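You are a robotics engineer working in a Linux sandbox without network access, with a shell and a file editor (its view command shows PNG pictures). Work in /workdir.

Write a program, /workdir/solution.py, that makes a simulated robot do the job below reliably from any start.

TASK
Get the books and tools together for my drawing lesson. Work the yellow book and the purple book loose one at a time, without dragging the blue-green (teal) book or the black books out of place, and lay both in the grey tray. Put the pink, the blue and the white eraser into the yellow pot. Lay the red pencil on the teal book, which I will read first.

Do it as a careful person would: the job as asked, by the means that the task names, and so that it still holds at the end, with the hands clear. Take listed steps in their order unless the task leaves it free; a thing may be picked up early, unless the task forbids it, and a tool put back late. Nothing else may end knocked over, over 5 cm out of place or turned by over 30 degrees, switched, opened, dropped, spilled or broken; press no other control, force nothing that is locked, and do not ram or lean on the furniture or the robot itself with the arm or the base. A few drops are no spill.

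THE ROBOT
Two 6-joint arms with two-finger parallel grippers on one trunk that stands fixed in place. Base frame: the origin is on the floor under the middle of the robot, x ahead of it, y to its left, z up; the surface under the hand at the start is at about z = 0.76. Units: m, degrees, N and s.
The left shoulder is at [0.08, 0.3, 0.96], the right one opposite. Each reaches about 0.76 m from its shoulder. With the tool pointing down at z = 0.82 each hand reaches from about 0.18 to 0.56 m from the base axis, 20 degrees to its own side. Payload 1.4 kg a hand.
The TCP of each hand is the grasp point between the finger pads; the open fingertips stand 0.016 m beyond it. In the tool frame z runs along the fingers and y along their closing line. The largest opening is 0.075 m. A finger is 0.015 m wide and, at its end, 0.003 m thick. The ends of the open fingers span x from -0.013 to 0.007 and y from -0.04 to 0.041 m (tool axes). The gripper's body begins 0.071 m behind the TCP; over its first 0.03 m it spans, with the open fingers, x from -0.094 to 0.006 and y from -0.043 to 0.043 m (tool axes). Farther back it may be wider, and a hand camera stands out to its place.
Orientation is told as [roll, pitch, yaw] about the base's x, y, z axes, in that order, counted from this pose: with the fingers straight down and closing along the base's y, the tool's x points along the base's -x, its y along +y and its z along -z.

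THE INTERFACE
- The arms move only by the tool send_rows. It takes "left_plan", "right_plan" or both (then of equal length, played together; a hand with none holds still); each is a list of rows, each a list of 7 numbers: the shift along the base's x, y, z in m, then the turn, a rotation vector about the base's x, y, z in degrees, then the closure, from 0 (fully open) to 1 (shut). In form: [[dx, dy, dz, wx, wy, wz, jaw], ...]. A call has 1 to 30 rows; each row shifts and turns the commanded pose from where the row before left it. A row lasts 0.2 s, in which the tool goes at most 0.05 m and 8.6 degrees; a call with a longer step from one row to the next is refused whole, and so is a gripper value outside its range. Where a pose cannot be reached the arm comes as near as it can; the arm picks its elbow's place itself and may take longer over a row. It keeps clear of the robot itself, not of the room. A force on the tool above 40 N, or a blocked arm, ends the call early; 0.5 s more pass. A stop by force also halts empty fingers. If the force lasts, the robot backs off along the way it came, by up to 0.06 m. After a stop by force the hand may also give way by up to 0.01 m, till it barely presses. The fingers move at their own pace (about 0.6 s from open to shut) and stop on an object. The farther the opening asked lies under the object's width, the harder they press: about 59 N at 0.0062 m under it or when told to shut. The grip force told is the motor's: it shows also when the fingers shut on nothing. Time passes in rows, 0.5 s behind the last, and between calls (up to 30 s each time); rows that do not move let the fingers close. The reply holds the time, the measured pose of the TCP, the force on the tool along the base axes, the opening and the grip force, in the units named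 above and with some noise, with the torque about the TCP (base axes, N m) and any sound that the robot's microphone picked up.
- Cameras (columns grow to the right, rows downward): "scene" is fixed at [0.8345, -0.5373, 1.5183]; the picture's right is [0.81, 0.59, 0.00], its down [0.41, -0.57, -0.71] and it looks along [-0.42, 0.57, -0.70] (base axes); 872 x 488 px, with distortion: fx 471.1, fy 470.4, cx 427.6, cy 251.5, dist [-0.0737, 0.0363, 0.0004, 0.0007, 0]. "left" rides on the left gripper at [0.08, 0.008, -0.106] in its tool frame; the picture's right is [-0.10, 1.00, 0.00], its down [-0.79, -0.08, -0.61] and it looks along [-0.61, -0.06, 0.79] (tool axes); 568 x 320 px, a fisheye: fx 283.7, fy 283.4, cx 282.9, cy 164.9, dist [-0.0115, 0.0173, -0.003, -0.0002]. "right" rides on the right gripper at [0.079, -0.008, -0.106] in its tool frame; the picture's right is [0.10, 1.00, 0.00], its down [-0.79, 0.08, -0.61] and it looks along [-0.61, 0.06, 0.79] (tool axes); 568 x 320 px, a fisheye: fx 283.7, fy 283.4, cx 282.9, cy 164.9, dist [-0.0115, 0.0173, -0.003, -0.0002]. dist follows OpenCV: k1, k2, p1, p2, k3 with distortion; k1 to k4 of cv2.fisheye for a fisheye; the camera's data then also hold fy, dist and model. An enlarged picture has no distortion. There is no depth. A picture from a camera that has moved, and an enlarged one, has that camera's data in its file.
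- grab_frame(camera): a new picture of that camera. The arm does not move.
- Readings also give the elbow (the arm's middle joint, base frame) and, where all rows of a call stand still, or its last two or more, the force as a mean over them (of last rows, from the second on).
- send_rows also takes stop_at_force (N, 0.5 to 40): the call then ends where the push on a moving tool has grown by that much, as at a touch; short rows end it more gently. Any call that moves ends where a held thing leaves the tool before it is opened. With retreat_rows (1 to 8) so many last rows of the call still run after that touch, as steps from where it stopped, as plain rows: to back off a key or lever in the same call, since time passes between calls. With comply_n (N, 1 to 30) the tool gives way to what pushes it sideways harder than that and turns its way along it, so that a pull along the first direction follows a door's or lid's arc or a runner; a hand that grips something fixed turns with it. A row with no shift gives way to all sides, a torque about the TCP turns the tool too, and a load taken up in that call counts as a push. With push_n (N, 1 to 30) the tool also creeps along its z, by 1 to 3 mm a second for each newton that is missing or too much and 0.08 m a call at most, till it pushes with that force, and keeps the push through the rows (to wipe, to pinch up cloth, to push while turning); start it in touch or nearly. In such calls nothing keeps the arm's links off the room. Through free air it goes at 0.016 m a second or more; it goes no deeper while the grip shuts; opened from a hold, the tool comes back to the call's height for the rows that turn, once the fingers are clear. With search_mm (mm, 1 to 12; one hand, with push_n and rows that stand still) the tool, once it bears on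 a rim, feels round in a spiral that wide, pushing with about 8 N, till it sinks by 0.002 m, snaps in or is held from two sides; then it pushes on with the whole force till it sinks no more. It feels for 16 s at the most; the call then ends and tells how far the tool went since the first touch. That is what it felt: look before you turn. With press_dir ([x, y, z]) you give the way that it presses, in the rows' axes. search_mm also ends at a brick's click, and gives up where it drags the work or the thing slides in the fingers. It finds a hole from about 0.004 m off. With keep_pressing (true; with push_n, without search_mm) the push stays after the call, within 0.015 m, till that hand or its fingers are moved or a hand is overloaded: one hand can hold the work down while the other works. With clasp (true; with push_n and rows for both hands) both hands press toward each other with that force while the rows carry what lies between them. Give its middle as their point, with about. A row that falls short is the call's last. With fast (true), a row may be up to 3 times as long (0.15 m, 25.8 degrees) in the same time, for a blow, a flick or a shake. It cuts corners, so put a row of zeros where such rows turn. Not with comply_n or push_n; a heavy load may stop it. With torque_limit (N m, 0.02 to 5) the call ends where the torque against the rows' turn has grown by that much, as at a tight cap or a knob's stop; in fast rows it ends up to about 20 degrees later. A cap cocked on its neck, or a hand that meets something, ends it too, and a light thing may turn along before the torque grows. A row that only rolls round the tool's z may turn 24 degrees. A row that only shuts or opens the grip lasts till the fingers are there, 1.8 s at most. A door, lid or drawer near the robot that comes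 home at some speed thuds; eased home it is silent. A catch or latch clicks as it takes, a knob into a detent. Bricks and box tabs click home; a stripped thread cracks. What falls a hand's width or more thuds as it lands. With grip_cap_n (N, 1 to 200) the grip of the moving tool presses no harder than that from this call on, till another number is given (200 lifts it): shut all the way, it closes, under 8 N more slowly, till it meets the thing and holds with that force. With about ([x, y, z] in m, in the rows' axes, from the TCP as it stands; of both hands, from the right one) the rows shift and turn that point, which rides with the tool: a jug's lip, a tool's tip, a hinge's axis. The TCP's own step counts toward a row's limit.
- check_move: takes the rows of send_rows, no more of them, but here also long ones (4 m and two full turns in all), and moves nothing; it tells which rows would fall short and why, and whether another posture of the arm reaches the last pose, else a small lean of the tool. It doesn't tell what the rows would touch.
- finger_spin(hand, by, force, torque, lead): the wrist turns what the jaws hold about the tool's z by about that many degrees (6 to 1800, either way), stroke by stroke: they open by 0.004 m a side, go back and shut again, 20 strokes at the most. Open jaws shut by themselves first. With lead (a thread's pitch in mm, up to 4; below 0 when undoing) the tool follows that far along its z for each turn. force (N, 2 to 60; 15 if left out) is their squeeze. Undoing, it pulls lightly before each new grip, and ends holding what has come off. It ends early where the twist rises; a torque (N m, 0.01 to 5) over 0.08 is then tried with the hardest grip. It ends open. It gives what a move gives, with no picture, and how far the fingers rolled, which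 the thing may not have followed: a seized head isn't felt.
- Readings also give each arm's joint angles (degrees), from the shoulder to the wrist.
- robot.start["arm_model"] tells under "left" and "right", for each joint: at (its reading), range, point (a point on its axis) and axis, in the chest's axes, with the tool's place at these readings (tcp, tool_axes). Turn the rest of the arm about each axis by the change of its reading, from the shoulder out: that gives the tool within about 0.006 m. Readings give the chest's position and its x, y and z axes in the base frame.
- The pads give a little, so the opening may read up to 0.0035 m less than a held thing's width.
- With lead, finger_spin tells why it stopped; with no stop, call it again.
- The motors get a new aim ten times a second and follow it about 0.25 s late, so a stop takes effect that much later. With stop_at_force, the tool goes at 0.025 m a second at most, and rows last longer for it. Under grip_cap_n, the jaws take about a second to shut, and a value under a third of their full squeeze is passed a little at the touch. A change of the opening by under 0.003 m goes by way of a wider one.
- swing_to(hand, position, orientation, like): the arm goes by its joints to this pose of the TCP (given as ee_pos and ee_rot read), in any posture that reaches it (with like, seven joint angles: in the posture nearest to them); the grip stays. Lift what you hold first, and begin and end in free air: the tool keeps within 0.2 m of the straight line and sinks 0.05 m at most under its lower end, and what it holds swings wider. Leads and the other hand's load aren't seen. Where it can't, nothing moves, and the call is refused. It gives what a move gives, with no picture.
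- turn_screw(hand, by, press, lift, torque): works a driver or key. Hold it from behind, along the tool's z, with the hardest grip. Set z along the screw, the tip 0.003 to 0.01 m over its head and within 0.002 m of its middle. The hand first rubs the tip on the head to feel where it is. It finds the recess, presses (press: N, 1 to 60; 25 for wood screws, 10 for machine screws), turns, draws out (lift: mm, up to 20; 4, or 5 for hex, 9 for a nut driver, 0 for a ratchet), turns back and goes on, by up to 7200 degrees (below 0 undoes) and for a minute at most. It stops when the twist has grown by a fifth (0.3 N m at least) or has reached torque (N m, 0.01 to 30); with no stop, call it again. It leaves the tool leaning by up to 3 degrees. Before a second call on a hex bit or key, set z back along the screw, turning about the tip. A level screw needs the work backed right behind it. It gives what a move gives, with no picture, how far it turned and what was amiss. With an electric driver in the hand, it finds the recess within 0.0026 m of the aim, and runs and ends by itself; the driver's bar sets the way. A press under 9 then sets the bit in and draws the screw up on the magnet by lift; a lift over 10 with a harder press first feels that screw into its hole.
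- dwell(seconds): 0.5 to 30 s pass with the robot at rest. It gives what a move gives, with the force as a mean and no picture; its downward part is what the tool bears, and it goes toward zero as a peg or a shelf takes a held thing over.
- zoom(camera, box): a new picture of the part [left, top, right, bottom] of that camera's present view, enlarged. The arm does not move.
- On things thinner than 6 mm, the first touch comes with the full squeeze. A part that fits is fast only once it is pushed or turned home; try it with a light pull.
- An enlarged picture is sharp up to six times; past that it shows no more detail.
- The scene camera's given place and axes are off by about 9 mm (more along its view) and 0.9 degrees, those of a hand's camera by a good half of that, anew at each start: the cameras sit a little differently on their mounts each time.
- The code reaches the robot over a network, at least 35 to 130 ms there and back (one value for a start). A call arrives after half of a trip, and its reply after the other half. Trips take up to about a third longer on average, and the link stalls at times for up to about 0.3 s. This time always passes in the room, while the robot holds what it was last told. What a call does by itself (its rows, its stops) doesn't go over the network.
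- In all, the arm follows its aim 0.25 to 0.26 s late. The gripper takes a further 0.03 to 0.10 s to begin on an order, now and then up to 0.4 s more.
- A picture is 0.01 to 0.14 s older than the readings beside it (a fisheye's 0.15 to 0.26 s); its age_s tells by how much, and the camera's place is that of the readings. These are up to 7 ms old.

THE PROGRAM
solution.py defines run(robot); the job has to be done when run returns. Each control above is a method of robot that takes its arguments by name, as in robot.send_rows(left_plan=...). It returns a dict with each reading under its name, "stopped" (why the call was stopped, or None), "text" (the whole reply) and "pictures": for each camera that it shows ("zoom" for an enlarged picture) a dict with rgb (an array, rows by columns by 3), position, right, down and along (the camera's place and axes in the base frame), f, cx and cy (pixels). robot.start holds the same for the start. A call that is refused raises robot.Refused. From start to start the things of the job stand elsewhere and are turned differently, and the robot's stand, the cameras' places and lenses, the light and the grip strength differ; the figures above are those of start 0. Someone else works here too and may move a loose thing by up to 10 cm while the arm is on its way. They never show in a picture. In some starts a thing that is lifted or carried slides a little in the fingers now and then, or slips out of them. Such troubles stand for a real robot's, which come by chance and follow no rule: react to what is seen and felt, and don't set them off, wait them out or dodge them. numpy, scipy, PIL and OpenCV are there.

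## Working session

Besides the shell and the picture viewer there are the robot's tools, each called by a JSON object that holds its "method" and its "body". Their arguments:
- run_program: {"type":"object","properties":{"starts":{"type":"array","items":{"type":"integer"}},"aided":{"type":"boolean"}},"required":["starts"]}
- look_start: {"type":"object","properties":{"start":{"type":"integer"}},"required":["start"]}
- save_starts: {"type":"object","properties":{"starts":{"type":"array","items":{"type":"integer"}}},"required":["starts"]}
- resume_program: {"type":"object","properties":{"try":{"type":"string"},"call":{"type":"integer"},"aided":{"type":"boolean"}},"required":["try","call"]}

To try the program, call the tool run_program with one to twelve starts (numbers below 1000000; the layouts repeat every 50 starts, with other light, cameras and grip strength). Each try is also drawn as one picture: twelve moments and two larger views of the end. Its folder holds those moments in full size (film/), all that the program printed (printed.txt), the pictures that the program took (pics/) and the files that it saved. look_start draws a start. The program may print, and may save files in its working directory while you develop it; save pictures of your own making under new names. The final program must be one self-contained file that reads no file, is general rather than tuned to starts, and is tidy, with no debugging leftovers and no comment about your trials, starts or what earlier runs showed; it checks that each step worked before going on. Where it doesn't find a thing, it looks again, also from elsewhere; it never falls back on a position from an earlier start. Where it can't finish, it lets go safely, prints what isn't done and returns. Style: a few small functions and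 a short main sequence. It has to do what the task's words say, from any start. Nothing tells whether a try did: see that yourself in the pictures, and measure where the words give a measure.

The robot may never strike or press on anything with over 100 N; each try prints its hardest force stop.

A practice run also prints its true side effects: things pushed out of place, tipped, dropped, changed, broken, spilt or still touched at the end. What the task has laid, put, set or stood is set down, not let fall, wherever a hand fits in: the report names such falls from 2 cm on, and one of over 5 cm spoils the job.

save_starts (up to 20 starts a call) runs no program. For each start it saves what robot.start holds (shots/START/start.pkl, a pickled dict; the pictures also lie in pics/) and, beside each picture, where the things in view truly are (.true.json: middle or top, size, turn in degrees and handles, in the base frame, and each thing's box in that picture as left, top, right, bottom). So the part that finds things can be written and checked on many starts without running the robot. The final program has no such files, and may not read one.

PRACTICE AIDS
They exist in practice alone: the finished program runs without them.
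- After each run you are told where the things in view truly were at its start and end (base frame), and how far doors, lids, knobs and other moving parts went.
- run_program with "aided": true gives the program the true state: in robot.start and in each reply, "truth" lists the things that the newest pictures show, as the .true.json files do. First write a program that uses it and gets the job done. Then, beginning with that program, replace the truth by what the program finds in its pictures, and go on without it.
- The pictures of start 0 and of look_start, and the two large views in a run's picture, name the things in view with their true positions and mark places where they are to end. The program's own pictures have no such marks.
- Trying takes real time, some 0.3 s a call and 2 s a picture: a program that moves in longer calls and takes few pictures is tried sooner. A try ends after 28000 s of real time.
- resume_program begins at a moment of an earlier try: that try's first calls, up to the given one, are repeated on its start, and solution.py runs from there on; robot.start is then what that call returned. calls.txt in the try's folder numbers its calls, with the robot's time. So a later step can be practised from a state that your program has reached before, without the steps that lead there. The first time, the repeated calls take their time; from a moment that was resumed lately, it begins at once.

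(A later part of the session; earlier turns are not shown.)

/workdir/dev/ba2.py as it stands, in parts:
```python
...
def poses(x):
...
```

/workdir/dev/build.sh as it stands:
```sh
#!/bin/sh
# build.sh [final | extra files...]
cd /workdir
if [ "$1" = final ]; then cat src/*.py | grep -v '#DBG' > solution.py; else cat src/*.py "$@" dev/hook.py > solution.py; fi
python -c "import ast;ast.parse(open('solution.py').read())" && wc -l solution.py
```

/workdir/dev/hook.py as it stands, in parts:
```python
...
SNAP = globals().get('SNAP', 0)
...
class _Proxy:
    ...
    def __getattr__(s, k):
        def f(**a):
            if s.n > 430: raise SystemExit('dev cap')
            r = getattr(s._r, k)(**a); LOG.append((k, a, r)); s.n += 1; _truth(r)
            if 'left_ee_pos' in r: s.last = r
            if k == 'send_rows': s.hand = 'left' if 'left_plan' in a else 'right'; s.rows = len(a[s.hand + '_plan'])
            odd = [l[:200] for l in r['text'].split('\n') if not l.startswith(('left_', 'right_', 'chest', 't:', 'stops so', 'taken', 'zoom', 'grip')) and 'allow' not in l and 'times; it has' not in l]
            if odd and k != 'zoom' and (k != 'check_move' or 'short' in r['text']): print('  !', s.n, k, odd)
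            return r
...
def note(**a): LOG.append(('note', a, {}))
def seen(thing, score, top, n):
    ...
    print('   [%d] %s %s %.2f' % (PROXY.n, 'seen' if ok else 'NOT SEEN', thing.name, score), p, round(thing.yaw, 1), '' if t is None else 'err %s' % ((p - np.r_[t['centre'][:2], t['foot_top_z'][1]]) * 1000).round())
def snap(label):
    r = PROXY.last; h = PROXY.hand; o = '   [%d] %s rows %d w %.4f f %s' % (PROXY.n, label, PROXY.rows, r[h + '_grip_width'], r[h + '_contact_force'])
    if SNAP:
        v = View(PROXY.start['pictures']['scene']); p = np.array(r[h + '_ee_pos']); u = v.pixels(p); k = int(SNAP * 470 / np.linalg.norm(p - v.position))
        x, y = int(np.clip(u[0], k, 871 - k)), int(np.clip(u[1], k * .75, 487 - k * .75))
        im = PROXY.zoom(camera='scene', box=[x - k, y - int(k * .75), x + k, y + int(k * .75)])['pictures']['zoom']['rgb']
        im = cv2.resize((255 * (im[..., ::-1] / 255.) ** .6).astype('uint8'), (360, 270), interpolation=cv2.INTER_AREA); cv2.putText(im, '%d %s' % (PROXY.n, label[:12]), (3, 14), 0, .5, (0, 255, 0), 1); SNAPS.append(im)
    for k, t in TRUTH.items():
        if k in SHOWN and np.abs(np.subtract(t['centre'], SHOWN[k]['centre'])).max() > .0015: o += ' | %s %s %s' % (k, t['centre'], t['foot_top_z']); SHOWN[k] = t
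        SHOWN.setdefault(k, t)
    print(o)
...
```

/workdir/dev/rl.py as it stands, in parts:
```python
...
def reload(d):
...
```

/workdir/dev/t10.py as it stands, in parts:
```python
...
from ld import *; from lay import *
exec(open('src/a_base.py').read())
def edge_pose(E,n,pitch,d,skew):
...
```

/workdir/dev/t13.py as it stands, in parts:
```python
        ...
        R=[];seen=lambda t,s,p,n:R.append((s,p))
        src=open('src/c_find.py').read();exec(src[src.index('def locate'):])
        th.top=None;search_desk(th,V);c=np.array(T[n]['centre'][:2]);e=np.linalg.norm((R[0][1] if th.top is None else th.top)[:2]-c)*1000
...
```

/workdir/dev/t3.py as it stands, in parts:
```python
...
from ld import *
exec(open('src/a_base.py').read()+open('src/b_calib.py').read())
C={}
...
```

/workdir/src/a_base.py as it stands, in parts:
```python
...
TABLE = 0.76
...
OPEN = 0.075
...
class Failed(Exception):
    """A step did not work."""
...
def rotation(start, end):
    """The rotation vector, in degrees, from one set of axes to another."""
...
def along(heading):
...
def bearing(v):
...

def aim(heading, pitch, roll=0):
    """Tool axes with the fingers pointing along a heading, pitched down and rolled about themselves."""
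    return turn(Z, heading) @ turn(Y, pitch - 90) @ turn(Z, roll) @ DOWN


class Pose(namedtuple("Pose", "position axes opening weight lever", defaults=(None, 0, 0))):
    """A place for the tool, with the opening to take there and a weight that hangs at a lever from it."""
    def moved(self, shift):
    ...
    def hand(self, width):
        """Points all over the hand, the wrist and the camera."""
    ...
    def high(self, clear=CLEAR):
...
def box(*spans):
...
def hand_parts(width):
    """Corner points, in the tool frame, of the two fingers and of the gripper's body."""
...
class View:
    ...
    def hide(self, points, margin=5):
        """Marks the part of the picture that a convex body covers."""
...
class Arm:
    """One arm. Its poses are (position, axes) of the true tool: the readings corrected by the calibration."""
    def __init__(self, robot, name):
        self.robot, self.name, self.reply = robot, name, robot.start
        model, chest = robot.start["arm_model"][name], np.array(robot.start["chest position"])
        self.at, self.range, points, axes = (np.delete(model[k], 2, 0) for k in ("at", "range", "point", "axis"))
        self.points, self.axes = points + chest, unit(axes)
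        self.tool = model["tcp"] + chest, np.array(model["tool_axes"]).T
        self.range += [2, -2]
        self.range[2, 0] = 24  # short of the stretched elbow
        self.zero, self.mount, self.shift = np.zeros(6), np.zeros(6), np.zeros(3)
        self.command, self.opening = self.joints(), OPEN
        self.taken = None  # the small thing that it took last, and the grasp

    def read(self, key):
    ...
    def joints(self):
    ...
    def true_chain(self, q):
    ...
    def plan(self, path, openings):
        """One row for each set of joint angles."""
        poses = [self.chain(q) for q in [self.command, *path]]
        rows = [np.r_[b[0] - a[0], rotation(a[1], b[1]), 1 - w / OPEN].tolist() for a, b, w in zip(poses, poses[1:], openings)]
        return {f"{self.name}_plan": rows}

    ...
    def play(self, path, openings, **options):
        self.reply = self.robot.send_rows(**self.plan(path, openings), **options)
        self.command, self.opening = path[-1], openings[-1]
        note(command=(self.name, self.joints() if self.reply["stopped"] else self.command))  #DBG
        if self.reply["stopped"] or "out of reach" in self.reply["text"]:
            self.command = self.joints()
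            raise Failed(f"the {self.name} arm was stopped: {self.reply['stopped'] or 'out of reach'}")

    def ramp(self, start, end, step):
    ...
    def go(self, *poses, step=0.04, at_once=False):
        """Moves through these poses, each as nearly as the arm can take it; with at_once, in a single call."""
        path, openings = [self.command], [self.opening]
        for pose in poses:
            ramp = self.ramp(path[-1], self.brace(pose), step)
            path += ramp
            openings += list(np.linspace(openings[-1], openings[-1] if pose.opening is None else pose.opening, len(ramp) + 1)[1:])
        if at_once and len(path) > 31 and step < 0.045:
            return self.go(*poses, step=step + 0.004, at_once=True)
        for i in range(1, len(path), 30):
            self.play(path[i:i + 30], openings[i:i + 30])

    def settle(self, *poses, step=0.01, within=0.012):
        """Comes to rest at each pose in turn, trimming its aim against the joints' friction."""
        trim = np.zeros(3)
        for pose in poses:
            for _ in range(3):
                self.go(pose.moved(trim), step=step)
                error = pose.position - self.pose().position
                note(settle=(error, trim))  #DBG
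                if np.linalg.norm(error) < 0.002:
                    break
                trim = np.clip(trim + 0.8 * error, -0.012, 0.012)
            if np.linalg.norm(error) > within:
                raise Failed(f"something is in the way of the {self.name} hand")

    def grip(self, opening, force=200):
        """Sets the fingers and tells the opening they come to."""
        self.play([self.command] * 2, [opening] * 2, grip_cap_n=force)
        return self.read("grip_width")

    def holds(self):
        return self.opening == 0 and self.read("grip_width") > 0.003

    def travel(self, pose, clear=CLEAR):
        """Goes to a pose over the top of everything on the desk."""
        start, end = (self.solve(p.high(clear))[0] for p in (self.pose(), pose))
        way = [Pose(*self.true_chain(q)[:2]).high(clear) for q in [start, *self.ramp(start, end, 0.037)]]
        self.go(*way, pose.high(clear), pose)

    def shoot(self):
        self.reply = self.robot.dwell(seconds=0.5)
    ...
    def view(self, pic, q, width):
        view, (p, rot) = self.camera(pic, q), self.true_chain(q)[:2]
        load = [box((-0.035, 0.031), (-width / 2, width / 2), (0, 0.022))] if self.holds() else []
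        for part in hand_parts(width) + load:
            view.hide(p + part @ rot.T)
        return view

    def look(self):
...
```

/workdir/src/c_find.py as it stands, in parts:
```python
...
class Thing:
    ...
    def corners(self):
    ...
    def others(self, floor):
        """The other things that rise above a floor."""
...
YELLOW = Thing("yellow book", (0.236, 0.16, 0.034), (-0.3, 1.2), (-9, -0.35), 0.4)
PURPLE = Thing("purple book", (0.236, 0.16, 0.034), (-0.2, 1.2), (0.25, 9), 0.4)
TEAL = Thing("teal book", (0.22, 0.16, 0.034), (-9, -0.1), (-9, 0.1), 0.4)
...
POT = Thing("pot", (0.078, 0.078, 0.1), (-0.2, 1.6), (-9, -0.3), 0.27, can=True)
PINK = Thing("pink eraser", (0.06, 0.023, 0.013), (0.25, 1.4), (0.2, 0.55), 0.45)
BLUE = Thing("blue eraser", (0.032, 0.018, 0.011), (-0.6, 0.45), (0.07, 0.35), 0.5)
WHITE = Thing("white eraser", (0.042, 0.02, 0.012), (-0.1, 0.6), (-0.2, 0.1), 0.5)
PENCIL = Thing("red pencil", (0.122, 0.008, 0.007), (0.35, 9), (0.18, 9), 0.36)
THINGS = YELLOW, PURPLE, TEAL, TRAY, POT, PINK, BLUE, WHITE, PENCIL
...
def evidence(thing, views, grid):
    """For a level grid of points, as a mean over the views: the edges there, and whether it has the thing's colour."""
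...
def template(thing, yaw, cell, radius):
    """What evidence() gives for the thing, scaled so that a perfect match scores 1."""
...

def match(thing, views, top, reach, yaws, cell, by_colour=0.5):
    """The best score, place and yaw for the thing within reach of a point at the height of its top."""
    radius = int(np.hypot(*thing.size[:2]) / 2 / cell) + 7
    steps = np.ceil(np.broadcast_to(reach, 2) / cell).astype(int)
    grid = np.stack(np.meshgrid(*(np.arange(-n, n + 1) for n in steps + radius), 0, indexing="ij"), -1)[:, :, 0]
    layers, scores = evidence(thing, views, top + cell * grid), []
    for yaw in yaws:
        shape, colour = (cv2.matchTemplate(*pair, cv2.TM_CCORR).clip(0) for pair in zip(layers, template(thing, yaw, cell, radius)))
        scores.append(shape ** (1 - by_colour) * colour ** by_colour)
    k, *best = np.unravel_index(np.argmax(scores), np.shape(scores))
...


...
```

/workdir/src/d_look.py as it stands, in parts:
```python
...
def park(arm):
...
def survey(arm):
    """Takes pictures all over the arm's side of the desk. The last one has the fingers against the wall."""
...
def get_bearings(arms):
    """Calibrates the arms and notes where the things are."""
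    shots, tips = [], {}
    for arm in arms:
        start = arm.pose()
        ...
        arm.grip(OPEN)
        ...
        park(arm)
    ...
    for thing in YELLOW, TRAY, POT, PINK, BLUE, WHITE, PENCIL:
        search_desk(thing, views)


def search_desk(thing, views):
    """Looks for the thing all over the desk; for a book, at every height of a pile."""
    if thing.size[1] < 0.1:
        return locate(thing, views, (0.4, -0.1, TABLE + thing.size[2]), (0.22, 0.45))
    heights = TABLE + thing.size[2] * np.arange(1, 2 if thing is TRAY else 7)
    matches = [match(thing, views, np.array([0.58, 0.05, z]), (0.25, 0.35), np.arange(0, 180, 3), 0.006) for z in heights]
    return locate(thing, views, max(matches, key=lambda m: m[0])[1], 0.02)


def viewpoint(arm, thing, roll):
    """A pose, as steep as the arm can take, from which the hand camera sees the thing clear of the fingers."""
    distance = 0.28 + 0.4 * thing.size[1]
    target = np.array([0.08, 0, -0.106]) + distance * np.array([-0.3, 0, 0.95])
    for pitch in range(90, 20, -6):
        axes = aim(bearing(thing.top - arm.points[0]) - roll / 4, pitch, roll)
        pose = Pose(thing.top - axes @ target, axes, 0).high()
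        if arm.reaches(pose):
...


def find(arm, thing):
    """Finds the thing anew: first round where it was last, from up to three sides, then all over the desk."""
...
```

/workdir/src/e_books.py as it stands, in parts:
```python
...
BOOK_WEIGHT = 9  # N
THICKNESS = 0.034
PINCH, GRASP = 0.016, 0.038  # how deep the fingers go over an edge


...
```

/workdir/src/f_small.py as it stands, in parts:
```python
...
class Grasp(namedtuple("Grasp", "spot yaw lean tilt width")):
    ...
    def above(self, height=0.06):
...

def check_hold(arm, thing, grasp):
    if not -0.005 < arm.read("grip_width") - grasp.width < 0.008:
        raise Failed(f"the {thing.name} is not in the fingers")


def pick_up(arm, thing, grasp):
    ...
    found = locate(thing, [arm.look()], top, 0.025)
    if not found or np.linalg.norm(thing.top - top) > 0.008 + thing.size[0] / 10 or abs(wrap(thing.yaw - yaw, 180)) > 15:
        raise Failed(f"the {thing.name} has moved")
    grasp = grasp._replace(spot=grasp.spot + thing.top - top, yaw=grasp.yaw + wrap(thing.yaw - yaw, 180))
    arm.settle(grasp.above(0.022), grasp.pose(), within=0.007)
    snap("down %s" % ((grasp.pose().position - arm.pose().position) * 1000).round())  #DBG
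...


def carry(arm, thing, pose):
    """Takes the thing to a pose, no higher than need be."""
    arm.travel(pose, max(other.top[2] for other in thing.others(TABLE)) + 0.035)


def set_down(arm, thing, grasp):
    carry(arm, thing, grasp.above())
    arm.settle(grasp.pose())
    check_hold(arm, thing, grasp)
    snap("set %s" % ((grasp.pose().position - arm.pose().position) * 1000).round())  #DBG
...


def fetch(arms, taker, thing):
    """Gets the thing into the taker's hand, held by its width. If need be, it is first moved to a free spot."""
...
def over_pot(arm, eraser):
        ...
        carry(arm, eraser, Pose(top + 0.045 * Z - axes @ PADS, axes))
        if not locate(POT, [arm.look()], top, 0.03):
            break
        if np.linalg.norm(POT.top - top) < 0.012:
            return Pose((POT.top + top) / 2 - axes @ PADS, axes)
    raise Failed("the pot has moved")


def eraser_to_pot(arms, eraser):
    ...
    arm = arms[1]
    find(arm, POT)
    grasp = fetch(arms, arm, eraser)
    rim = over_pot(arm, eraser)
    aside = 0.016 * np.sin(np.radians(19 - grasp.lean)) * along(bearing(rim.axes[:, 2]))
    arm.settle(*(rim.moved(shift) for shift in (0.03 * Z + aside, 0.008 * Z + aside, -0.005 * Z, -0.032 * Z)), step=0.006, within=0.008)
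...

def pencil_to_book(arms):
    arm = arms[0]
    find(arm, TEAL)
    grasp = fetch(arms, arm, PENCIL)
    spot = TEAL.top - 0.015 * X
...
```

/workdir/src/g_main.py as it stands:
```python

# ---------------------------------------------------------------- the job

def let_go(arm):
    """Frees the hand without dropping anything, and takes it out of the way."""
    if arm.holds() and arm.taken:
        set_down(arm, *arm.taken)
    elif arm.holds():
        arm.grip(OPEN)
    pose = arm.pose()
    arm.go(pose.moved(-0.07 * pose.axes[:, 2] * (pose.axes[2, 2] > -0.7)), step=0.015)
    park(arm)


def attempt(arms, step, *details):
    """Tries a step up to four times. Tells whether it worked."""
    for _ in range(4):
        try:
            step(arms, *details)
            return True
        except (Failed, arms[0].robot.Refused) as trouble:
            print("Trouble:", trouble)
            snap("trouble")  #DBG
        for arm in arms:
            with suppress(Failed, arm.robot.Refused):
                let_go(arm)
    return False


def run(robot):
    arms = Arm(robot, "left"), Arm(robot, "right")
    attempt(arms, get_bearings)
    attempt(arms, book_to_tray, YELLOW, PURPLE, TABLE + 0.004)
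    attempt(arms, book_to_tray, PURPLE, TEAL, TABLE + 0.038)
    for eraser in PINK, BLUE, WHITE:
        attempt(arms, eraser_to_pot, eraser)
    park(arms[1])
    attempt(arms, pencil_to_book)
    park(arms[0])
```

```bash
cd /workdir; sed -n 44,62p runs/019_start28/printed.txt | cut -c1-200; python dev/moves.py runs/019_start28 205 260; grep grab runs/019_start28/calls.txt | awk '$1>211 && $1<295 {printf "%s ",$1}'
```

```text
   [201] seen pink eraser 0.76 [0.369 0.064 0.773] 89.1 err [-1.  0. -0.]
   grasp right [0.369 0.064 0.76 ] [ 89.127   0.    -16.      0.023] room 0.012
   [205] seen pink eraser 0.72 [0.37  0.068 0.773] 90.4 err [ 0.  4. -0.]
   [208] down [-0. -1. -1.] rows 3 w 0.0412 f [-1.3, -2.3, 2.6]
   [210] picked rows 5 w 0.0185 f [1.8, 0.6, -1.6] | pink eraser [0.346, 0.058, 0.766] [0.76, 0.773]
  ! 211 send_rows ['stopped in row 2 (right hand): the held thing left the tool; the commanded pose is now the measured one']
Trouble: the right arm was stopped: stopped in row 2 (right hand): the held thing left the tool; the commanded pose is now the measured one
   [211] trouble rows 14 w 0.0029 f [1.8, 0.9, 0.2]
   [222] seen pot 0.46 [ 0.295 -0.182  0.86 ] 0 err [-4. -1.  0.]
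   [249] NOT SEEN pink eraser 0.44 [0.342 0.058 0.773] 90.4 err [-4. -0.  0.]
Trouble: the pink eraser is not to be seen
   [249] trouble rows 13 w 0.0000 f [3.5, 0.7, 3.0]
   [259] seen pot 0.46 [ 0.295 -0.182  0.86 ] 0 err [-4. -1.  0.]
   [286] seen pink eraser 0.45 [0.341 0.057 0.773] 61.1 err [-5. -1.  0.]
   grasp right [0.341 0.057 0.76 ] [61.115  0.     0.     0.023] room 0.012
   [290] seen pink eraser 0.78 [0.345 0.061 0.773] 58.6 err [-1.  3.  0.]
   [293] down [ 0. -1. -1.] rows 3 w 0.0412 f [3.7, 4.2, 0.5]
   [295] picked rows 5 w 0.0225 f [-0.1, 0.1, -2.7] | pink eraser [0.342, 0.056, 0.814] [0.807, 0.822]
   [298] NOT SEEN pot 0.25 [ 0.295 -0.179  0.86 ] 0 err [-4.  2.  0.]
210 send_rows 351.3 L [0.2016, 0.5182, 0.9909] R [0.3476, 0.0723, 0.8311] [-17.4, -2.6, 89.3] 0.0185  big eraser [0.346, 0.058, 0.766] [0.76, 0.773]
219 222 225 228 231 234 237 240 243 246 249 256 259 262 265 268 271 274 277 280 283 286 290 
```

```bash
cd /workdir; python - <<'EOF'
import re
def sub(f,a,b):
    s=open(f).read(); assert s.count(a)==1,(f,a,s.count(a)); open(f,'w').write(s.replace(a,b))
f='src/a_base.py'
sub(f,'''        self.range[2, 0] = 24  # short of the stretched elbow''','''        self.range[2, 0] = 36  # with the elbow any straighter, the force readings go wild''')
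sub(f,'''def aim(heading, pitch, roll=0):''','''def eased(steps):
    """What follows the first of these steps, smoothed so that it starts and ends softly."""
    padded = np.array([steps[0], *steps, steps[-1], steps[-1]])
    return (padded[:-2] + padded[1:-1] + padded[2:]) / 3


def aim(heading, pitch, roll=0):''')
sub(f,'''        rows = [np.r_[b[0] - a[0], rotation(a[1], b[1]), 1 - w / OPEN].tolist() for a, b, w in zip(poses, poses[1:], openings)]''',
'''        closures = np.clip(1 - np.divide(openings, OPEN), 0, 1)
        rows = [np.r_[b[0] - a[0], rotation(a[1], b[1]), jaw].tolist() for a, b, jaw in zip(poses, poses[1:], closures)]''')
sub(f,'''        note(command=(self.name, self.joints() if self.reply["stopped"] else self.command))  #DBG
        if self.reply["stopped"] or "out of reach" in self.reply["text"]:
            self.command = self.joints()
            raise Failed(f"the {self.name} arm was stopped: {self.reply['stopped'] or 'out of reach'}")
''','''        note(command=(self.name, self.command))  #DBG
        why = self.reply["stopped"]
        if why or "out of reach" in self.reply["text"]:
            self.stay()
            raise Failed(why or f"the {self.name} arm does not reach")

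    def stay(self):
        """Makes the place where the arm has come to rest its command."""
        self.reply = self.robot.dwell(seconds=0.5)
        self.command = self.joints()
        note(command=(self.name, self.command))  #DBG
        with suppress(self.robot.Refused):
            self.robot.swing_to(hand=self.name, position=self.read("ee_pos").tolist(), orientation=self.read("ee_rot").tolist())
''')
sub(f,'''        if at_once and len(path) > 31 and step < 0.045:
            return self.go(*poses, step=step + 0.004, at_once=True)
        for i in range(1, len(path), 30):
''','''        path, openings = eased(path), eased(openings)
        if at_once and len(path) > 30 and step < 0.045:
            return self.go(*poses, step=step + 0.004, at_once=True)
        for i in range(0, len(path), 30):
''')
sub(f,'''against the joints' friction."""''','''against the joints' friction. Tells the last trim."""''')
sub(f,'''                raise Failed(f"something is in the way of the {self.name} hand")
''','''                raise Failed(f"something is in the way of the {self.name} hand")
        return trim

    def touch_down(self, near, pose):
        """Goes by way of a near pose to a pose, and on down till the fingertips touch. There it eases off."""
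        trim = self.settle(near)
        free = self.read("contact_force")[2]
        for depth in np.arange(0.004, 0.028, 0.004):
            self.go(pose.moved(trim - depth * Z), step=0.008)
            height = self.pose().position[2] - pose.position[2]
            snap("touch %.0f %.1f" % (depth * 1000, height * 1000), False)  #DBG
            if height + depth > 0.006 or self.read("contact_force")[2] > free + 4:
                break
        self.go(pose.moved(trim + height * Z))
        if height > 0.01:
            raise Failed(f"something is in the way of the {self.name} hand")
''')
sub(f,'''        load = [box((-0.035, 0.031), (-width / 2, width / 2), (0, 0.022))] if self.holds() else []
        for part in hand_parts(width) + load:''','''        for part in hand_parts(width):''')
f='src/b_calib.py'
sub(f,'''    tips = []
    for label in''','''    if count < 4:
        raise Failed("the fingertips are not to be seen")
    tips = []
    for label in''')
f='src/c_find.py'
sub(f,'''(0.122, 0.008, 0.007), (0.35, 9), (0.18, 9), 0.36)''','''(0.095, 0.008, 0.007), (0.35, 9), (0.18, 9), 0.42)  # its red part''')
f='src/d_look.py'
sub(f,'''        search_desk(thing, views)


def search_desk(thing, views):
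    """Looks for the thing all over the desk; for a book, at every height of a pile."""
    if thing.size[1] < 0.1:
        return locate(thing, views, (0.4, -0.1, TABLE + thing.size[2]), (0.22, 0.45))
''','''        locate(thing, views, likeliest_place(thing, views), 0.02)


def likeliest_place(thing, views):
    """Looks for the thing all over the desk; for a book, at every height of a pile."""
    if thing.size[1] < 0.1:
        return match(thing, views, np.array([0.4, -0.1, TABLE + thing.size[2]]), (0.22, 0.45))[1]
''')
sub(f,'''    return locate(thing, views, max(matches, key=lambda m: m[0])[1], 0.02)''','''    return max(matches, key=lambda m: m[0])[1]''')
sub(f,'''(0.25, 0.35), np.arange(0, 180, 3), 0.006) for z in heights]''','''(0.25, 0.35), 1.5) for z in heights]''')
sub(f,'''def viewpoint(arm, thing, roll):
    """A pose, as steep as the arm can take, from which the hand camera sees the thing clear of the fingers."""
    distance = 0.28 + 0.4 * thing.size[1]
    target = np.array([0.08, 0, -0.106]) + distance * np.array([-0.3, 0, 0.95])
    for pitch in range(90, 20, -6):
        axes = aim(bearing(thing.top - arm.points[0]) - roll / 4, pitch, roll)
        pose = Pose(thing.top - axes @ target, axes, 0).high()''','''def viewpoint(arm, place, distance, roll):
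    """A pose, as steep as the arm can take, from which the hand camera sees a place clear of the fingers."""
    target = np.array([0.08, 0, -0.106]) + distance * np.array([-0.31, 0, 0.95])
    for pitch in range(90, 20, -6):
        axes = aim(bearing(place - arm.points[0]) - roll / 4, pitch, roll)
        pose = Pose(place - axes @ target, axes, 0).high()''')
s=open(f).read(); s=s[:s.index('def find(arm, thing):')]+'''def look_round(arm, thing, place):
    """Looks for the thing round a place, from up to three sides. Tells whether it is there."""
    views = []
    for roll in 0, -60, 50:
        arm.travel(viewpoint(arm, place, 0.32 + 0.2 * thing.size[1], roll))
        views.append(arm.look())
        if len(views) > (thing.size[1] > 0.05) and locate(thing, views, place, 0.12):
            return True
    return False


def find(arm, thing):
    """Finds the thing anew: first round where it was last, then all over the desk."""
    if thing.top is None or not look_round(arm, thing, thing.top):
        if not look_round(arm, thing, likeliest_place(thing, [arm.view(*shot) for shot in survey(arm)])):
            raise Failed(f"the {thing.name} is not to be seen")
'''
open(f,'w').write(s)
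f='src/c_find.py'
s=open(f).read(); s=s[:s.index('def match(')]+'''def match(thing, views, top, reach, coarse=1, near=None, by_colour=0.5):
    """The best score, place and yaw for the thing within reach of a point at the height of its top, and near a yaw."""
    for view, other in product(views, thing.others(top[2] - thing.size[2]) if thing.size[1] < 0.1 else []):
        view.hide(other.corners(), 2)
    cell = coarse * np.clip(thing.size[1] / 30, 0.002, 0.004)
    step = np.degrees(2 * cell / thing.size[0])
    yaws = [0] if thing.can else np.arange(0, 180, step) if near is None else near + step * np.linspace(-4, 4, 13)
    radius = int(np.hypot(*thing.size[:2]) / 2 / cell) + 7
    steps = np.ceil(np.broadcast_to(reach, 2) / cell).astype(int)
    grid = np.stack(np.meshgrid(*(np.arange(-n, n + 1) for n in steps + radius), 0, indexing="ij"), -1)[:, :, 0]
    layers, scores = evidence(thing, views, top + cell * grid), []
    for yaw in yaws:
        shape, colour = (cv2.matchTemplate(*pair, cv2.TM_CCORR).clip(0) for pair in zip(layers, template(thing, yaw, cell, radius)))
        scores.append(shape ** (1 - by_colour) * colour ** by_colour)
    k, *best = np.unravel_index(np.argmax(scores), np.shape(scores))
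    return np.max(scores), top + cell * np.r_[best - steps, 0], yaws[k]


def locate(thing, views, top, reach):
    """Searches for the thing, coarsely and then finely. Where it is found, its place is noted."""
    score, top, yaw = match(thing, views, top, reach)
    if score > thing.least and thing.can:  # its wall has the colour too, so only the edges tell where the rim is
        thing.top = match(thing, views, top, 0.04, 0.5, by_colour=0)[1]
    elif score > thing.least:
        _, thing.top, thing.yaw = match(thing, views, top, 0.005 + thing.size[1] / 30, 0.5, yaw)
    seen(thing, score, top, len(views))  #DBG
    return score > thing.least
'''
open(f,'w').write(s)
sub('dev/hook.py','def snap(label):','def snap(label, picture=True):')
sub('dev/hook.py','    if SNAP:','    if SNAP and picture:')
sub('dev/hook.py','s.n > 430','s.n > 600')
EOF
python dev/ov.py runs/015_start0 79 135 >/dev/null
```

```text
(no output)
```

View /tmp/ov.png

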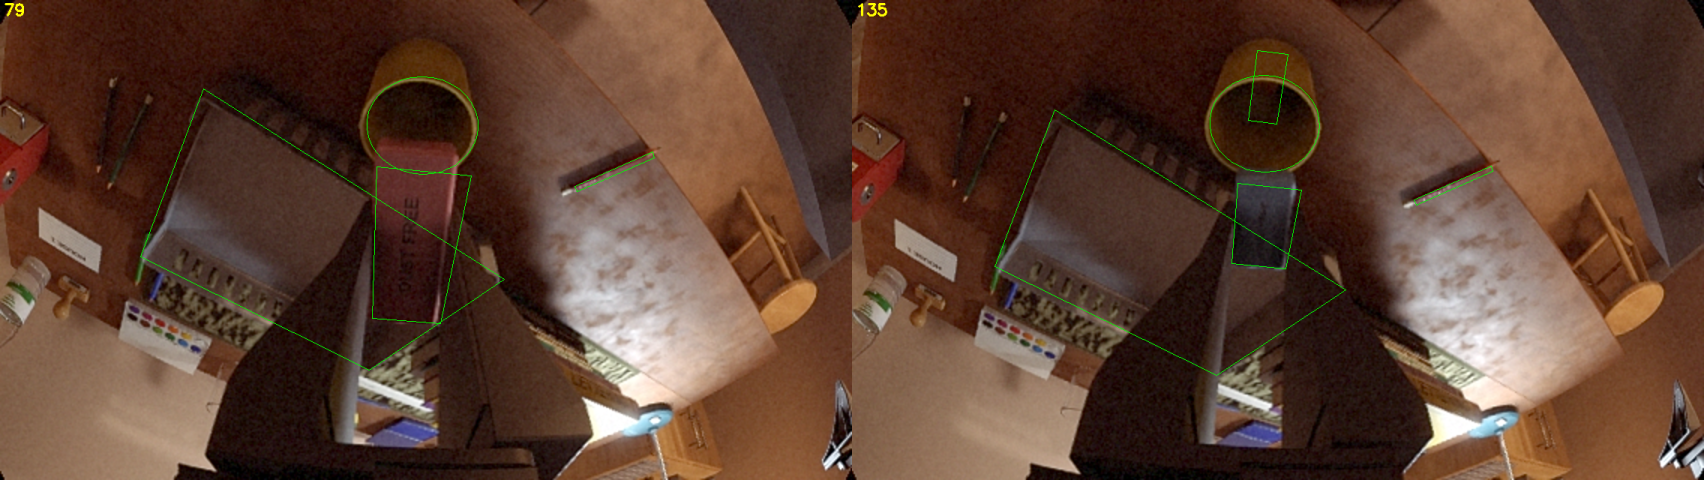

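```bash
cd /workdir; cat > dev/t17.py <<'EOF'
import sys,pickle
exec(open('dev/rl.py').read())
np.set_printoptions(precision=2,suppress=True,linewidth=220)
for d in sys.argv[1:]:
    A,V,TT,S=reload(d)
    for i,name,score,p,yaw in S:
        if i in V and i>64 and name=='pot' and V[i].width>.005:
            T=TT[i][name];t=np.r_[T['centre'][:2],p[2]];o=[];v=V[i]
            for m in (0,1):
                if m:
                    pp,rot=v.arm.true_chain(v.q)[:2];v.hide(pp+box((-0.035, 0.031), (-v.width / 2, v.width / 2), (0, 0.022))@rot.T)
                for dia,c in ((.078,.5),(.080,.5),(.078,1)):
                    POT.size[:2]=dia
                    s,q,y=match(POT,[v],t,.008,c,by_colour=0);s2=max(match(POT,[v],t+.028*along(a),.01,c,by_colour=0)[0] for a in range(0,360,30));o.append('%.2f(%.2f)%s'%(s,s2,((q-t)*1000)[:2].round()))
                o.append('|')
            print(d[5:],i,*o)
EOF
python dev/t17.py runs/015_* runs/016_* runs/017_* runs/019_*
```

```text
015_start0 79 0.65(0.53)[7. 0.] 0.66(0.53)[ 5. -1.] 0.61(0.67)[5. 0.] | 0.43(0.35)[ 3. -4.] 0.46(0.36)[ 3. -3.] 0.31(0.41)[ 3. -5.] |
015_start0 135 0.87(0.43)[ 3. -3.] 0.87(0.48)[ 4. -1.] 0.87(0.58)[ 3. -3.] | 0.58(0.39)[1. 3.] 0.59(0.39)[3. 4.] 0.44(0.43)[ 3. -3.] |
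015_start0 169 0.83(0.46)[ 3. -1.] 0.82(0.46)[ 3. -1.] 0.81(0.62)[ 3. -3.] | 0.55(0.39)[ 3. -1.] 0.56(0.38)[ 4. -1.] 0.42(0.43)[ 3. -3.] |
016_start8 303 0.78(0.46)[ 0. -3.] 0.77(0.45)[ 0. -3.] 0.76(0.55)[ 0. -3.] | 0.61(0.43)[ 0. -3.] 0.60(0.39)[ 0. -3.] 0.52(0.41)[ 0. -3.] |
016_start8 342 0.63(0.43)[ 3. -3.] 0.64(0.40)[ 3. -3.] 0.58(0.47)[ 3. -3.] | 0.49(0.31)[ 0. -3.] 0.49(0.29)[ 1. -3.] 0.42(0.34)[ 0. -3.] |
016_start8 383 0.63(0.40)[ 1. -3.] 0.64(0.40)[ 1. -3.] 0.57(0.48)[ 3. -3.] | 0.48(0.30)[ 0. -1.] 0.48(0.30)[ 1. -3.] 0.41(0.33)[ 0. -3.] |
016_start8 424 0.64(0.43)[ 1. -3.] 0.65(0.40)[ 1. -3.] 0.57(0.45)[ 3. -3.] | 0.47(0.30)[ 0. -1.] 0.47(0.28)[ 0. -3.] 0.40(0.34)[ 0. -3.] |
016_start8 463 0.62(0.40)[ 3. -1.] 0.61(0.36)[ 3. -1.] 0.58(0.42)[ 3. -3.] | 0.48(0.31)[ 0. -1.] 0.48(0.30)[ 0. -1.] 0.42(0.34)[3. 0.] |
016_start8 502 0.92(0.45)[ 0. -3.] 0.90(0.42)[ 1. -3.] 0.86(0.56)[ 0. -3.] | 0.57(0.32)[ 0. -3.] 0.58(0.31)[ 1. -3.] 0.47(0.36)[ 0. -3.] |
016_start8 533 0.92(0.54)[ 0. -3.] 0.92(0.54)[ 1. -3.] 0.87(0.62)[ 0. -3.] | 0.64(0.42)[ 0. -3.] 0.63(0.41)[ 1. -3.] 0.55(0.40)[ 0. -3.] |
017_start11 374 0.74(0.28)[ 0. -3.] 0.71(0.28)[-1. -3.] 0.65(0.37)[ 0. -3.] | 0.71(0.28)[ 0. -3.] 0.69(0.25)[-1. -3.] 0.60(0.26)[ 0. -3.] |
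017_start11 404 0.89(0.29)[-3. -1.] 0.82(0.32)[-1.  0.] 0.77(0.41)[-3. -3.] | 0.76(0.29)[-1. -1.] 0.72(0.27)[-1.  0.] 0.64(0.32)[0. 0.] |
017_start11 434 0.79(0.34)[-1. -1.] 0.76(0.37)[-1.  0.] 0.71(0.44)[-3. -3.] | 0.72(0.29)[-1. -1.] 0.70(0.27)[-1.  0.] 0.62(0.32)[0. 0.] |
017_start33 288 0.70(0.33)[1. 7.] 0.70(0.34)[4. 5.] 0.65(0.46)[3. 5.] | 0.71(0.33)[1. 7.] 0.71(0.34)[4. 5.] 0.64(0.36)[3. 5.] |
017_start33 326 0.68(0.32)[1. 7.] 0.68(0.32)[3. 4.] 0.62(0.42)[3. 5.] | 0.69(0.32)[1. 7.] 0.69(0.31)[3. 4.] 0.60(0.32)[3. 5.] |
019_start11 204 0.73(0.17)[ 0. -3.] 0.71(0.18)[ 1. -3.] 0.66(0.25)[ 3. -3.] | 0.72(0.24)[ 1. -1.] 0.71(0.23)[ 1. -1.] 0.62(0.25)[3. 0.] |
019_start11 235 0.76(0.30)[ 0. -1.] 0.74(0.29)[1. 0.] 0.65(0.35)[3. 0.] | 0.74(0.24)[1. 0.] 0.74(0.23)[1. 0.] 0.65(0.27)[3. 0.] |
019_start11 268 0.74(0.28)[0. 0.] 0.73(0.28)[1. 0.] 0.65(0.37)[0. 0.] | 0.73(0.23)[1. 0.] 0.72(0.23)[1. 0.] 0.62(0.28)[0. 0.] |
019_start2 216 0.67(0.32)[ 1. -1.] 0.64(0.30)[ 1. -1.] 0.60(0.32)[ 0. -3.] | 0.69(0.34)[ 1. -1.] 0.66(0.31)[ 1. -1.] 0.59(0.29)[ 0. -3.] |
019_start2 248 0.74(0.39)[0. 0.] 0.72(0.35)[0. 0.] 0.63(0.40)[0. 0.] | 0.73(0.35)[0. 0.] 0.71(0.32)[0. 0.] 0.63(0.35)[0. 0.] |
019_start2 281 0.73(0.33)[ 0. -1.] 0.73(0.33)[ 0. -1.] 0.63(0.38)[ 0. -3.] | 0.73(0.34)[ 0. -1.] 0.72(0.32)[ 0. -1.] 0.62(0.34)[0. 0.] |
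019_start28 181 0.67(0.19)[0. 1.] 0.64(0.18)[0. 1.] 0.56(0.26)[0. 3.] | 0.68(0.24)[1. 1.] 0.65(0.23)[0. 1.] 0.55(0.24)[0. 3.] |
019_start28 298 0.67(0.24)[-1.  0.] 0.64(0.22)[1. 1.] 0.56(0.28)[0. 3.] | 0.67(0.25)[1. 1.] 0.65(0.25)[1. 1.] 0.55(0.25)[0. 3.] |
019_start28 331 0.70(0.31)[0. 3.] 0.69(0.32)[0. 3.] 0.58(0.33)[0. 3.] | 0.68(0.26)[0. 3.] 0.67(0.25)[0. 3.] 0.58(0.27)[0. 3.] |
019_start28 361 0.71(0.29)[-1.  1.] 0.68(0.29)[0. 3.] 0.59(0.34)[0. 3.] | 0.69(0.27)[-1.  1.] 0.67(0.26)[0. 3.] 0.58(0.27)[0. 3.] |
019_start28 392 0.71(0.26)[-1.  1.] 0.67(0.26)[-1.  1.] 0.58(0.29)[0. 3.] | 0.69(0.25)[0. 1.] 0.66(0.23)[0. 1.] 0.57(0.28)[0. 3.] |
019_start28 422 0.70(0.28)[0. 1.] 0.66(0.29)[0. 1.] 0.57(0.30)[0. 3.] | 0.69(0.26)[0. 1.] 0.66(0.24)[1. 3.] 0.56(0.28)[0. 3.] |
019_start33 239 0.67(0.29)[5. 5.] 0.67(0.32)[5. 5.] 0.64(0.39)[5. 5.] | 0.68(0.30)[5. 5.] 0.68(0.33)[5. 5.] 0.57(0.36)[3. 8.] |
019_start33 272 0.70(0.38)[4. 7.] 0.69(0.38)[5. 7.] 0.63(0.49)[5. 8.] | 0.70(0.37)[4. 7.] 0.69(0.38)[4. 7.] 0.63(0.41)[3. 5.] |
019_start33 309 0.73(0.30)[4. 7.] 0.73(0.30)[4. 5.] 0.66(0.42)[3. 5.] | 0.70(0.31)[4. 7.] 0.70(0.31)[4. 7.] 0.62(0.42)[3. 8.] |
```

```bash
cd /workdir; python - <<'EOF'
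def sub(f,a,b):
    s=open(f).read(); assert s.count(a)==1,(f,a,s.count(a)); open(f,'w').write(s.replace(a,b))
f='src/f_small.py'
sub(f,'''    if not -0.005 < arm.read("grip_width") - grasp.width < 0.008:''','''    if not thing.size[2] - 0.004 < arm.read("grip_width") < grasp.width + 0.008:''')
sub(f,'''np.linalg.norm(thing.top - top) > 0.008 + thing.size[0] / 10''','''np.linalg.norm(thing.top - top) > 0.008 + thing.size[0] / 8''')
sub(f,'''    arm.settle(grasp.above(0.022), grasp.pose(), within=0.007)''','''    arm.touch_down(grasp.above(0.022), grasp.pose())''')
sub(f,'''    check_hold(arm, thing, grasp)
    thing.top = None
''','''    check_hold(arm, thing, grasp)
''')
sub(f,'''    """Takes the thing to a pose, no higher than need be."""
    arm.travel(pose, max(other.top[2] for other in thing.others(TABLE)) + 0.035)
''','''    """Takes the thing to a pose, no higher than need be. Should it slip out, it is to be sought under the hand."""
    try:
        arm.travel(pose, max(other.top[2] for other in thing.others(TABLE)) + 0.04)
    finally:
        thing.top = np.r_[arm.pose().position[:2], TABLE + thing.size[2]]
''')
sub(f,'''    arm.settle(grasp.pose())
''','''    arm.touch_down(grasp.above(0.022), grasp.pose())
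''')
sub(f,'''        if not locate(POT, [arm.look()], top, 0.03):
            break
        if np.linalg.norm(POT.top - top) < 0.012:
''','''        if not locate(POT, [arm.look()], top, 0.03):
            find(arm, POT)
        elif np.linalg.norm(POT.top - top) < 0.012:
''')
sub(f,'''    raise Failed("the pot has moved")''','''    raise Failed("the pot's rim is not to be seen")''')
sub(f,'''    find(arm, POT)
    grasp = fetch(arms, arm, eraser)''','''    find(arm, POT)
    if eraser.top is not None and POT.distance(eraser.top) < 0 and not look_round(arm, eraser, eraser.top):
        return  # it slipped out over the pot, and lies nowhere round it
    grasp = fetch(arms, arm, eraser)''')
open('src/g_main.py','w').write('''

# ---------------------------------------------------------------- the job

def let_go(arm):
    """Frees the hand, setting down what it holds."""
    if arm.holds() and arm.taken:
        set_down(arm, *arm.taken)
    elif arm.holds():
        arm.grip(OPEN)


def withdraw(arm):
    """Backs the hand out of whatever it is at, and takes it out of the way."""
    pose = arm.pose()
    if pose.axes[2, 2] > -0.7:
        arm.go(pose.moved(-0.07 * pose.axes[:, 2]), step=0.015)
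    park(arm)


def attempt(arms, step, *details):
    """Tries a step up to five times. Tells whether it worked."""
    troubles = Failed, arms[0].robot.Refused
    for _ in range(5):
        try:
            step(arms, *details)
            return True
        except troubles as trouble:
            print("Trouble:", trouble)
            snap("trouble")  #DBG
        for arm, clear_up in product(arms, (let_go, withdraw)):
            with suppress(*troubles):
                clear_up(arm)
    return False


def stand_clear(arms):
    for arm in arms:
        park(arm)


def run(robot):
    arms = Arm(robot, "left"), Arm(robot, "right")
    done = dict.fromkeys([YELLOW, PURPLE, PINK, BLUE, WHITE, PENCIL], False)
    if attempt(arms, get_bearings):
        done[YELLOW] = attempt(arms, book_to_tray, YELLOW, PURPLE, TRAY_FLOOR)
        done[PURPLE] = done[YELLOW] and attempt(arms, book_to_tray, PURPLE, TEAL, TRAY_FLOOR + THICKNESS)
        for eraser in PINK, BLUE, WHITE:
            done[eraser] = attempt(arms, eraser_to_pot, eraser)
        done[PENCIL] = done[PURPLE] and attempt(arms, pencil_to_book)
    attempt(arms, stand_clear)
    undone = [thing.name for thing in done if not done[thing]]
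    print("Not in its place:", ", ".join(undone) or "nothing")
''')
sub('src/e_books.py','THICKNESS = 0.034\n','THICKNESS = 0.034\nTRAY_FLOOR = TABLE + 0.004\n')
sub(f,'''    arm = arms[0]
    find(arm, TEAL)''','''    arm = arms[0]
    park(arms[1])
    find(arm, TEAL)''')
EOF
dev/build.sh; cat dev/lay.py | head -30; python dev/lay.py 2>/dev/null | head -45
```

```text
958 solution.py
import json,pickle,numpy as np
def layout(s):
    d=pickle.load(open(f'shots/{s}/start.pkl','rb')); th={}
    for c in ['scene','left','right']:
        for t in json.load(open(f'shots/{s}/pics/000_{c}.true.json'))['things']:
            if t['name']=='book' and t['centre'][2]<0.9: continue
            th[t['name']]=t
    return d,th
```

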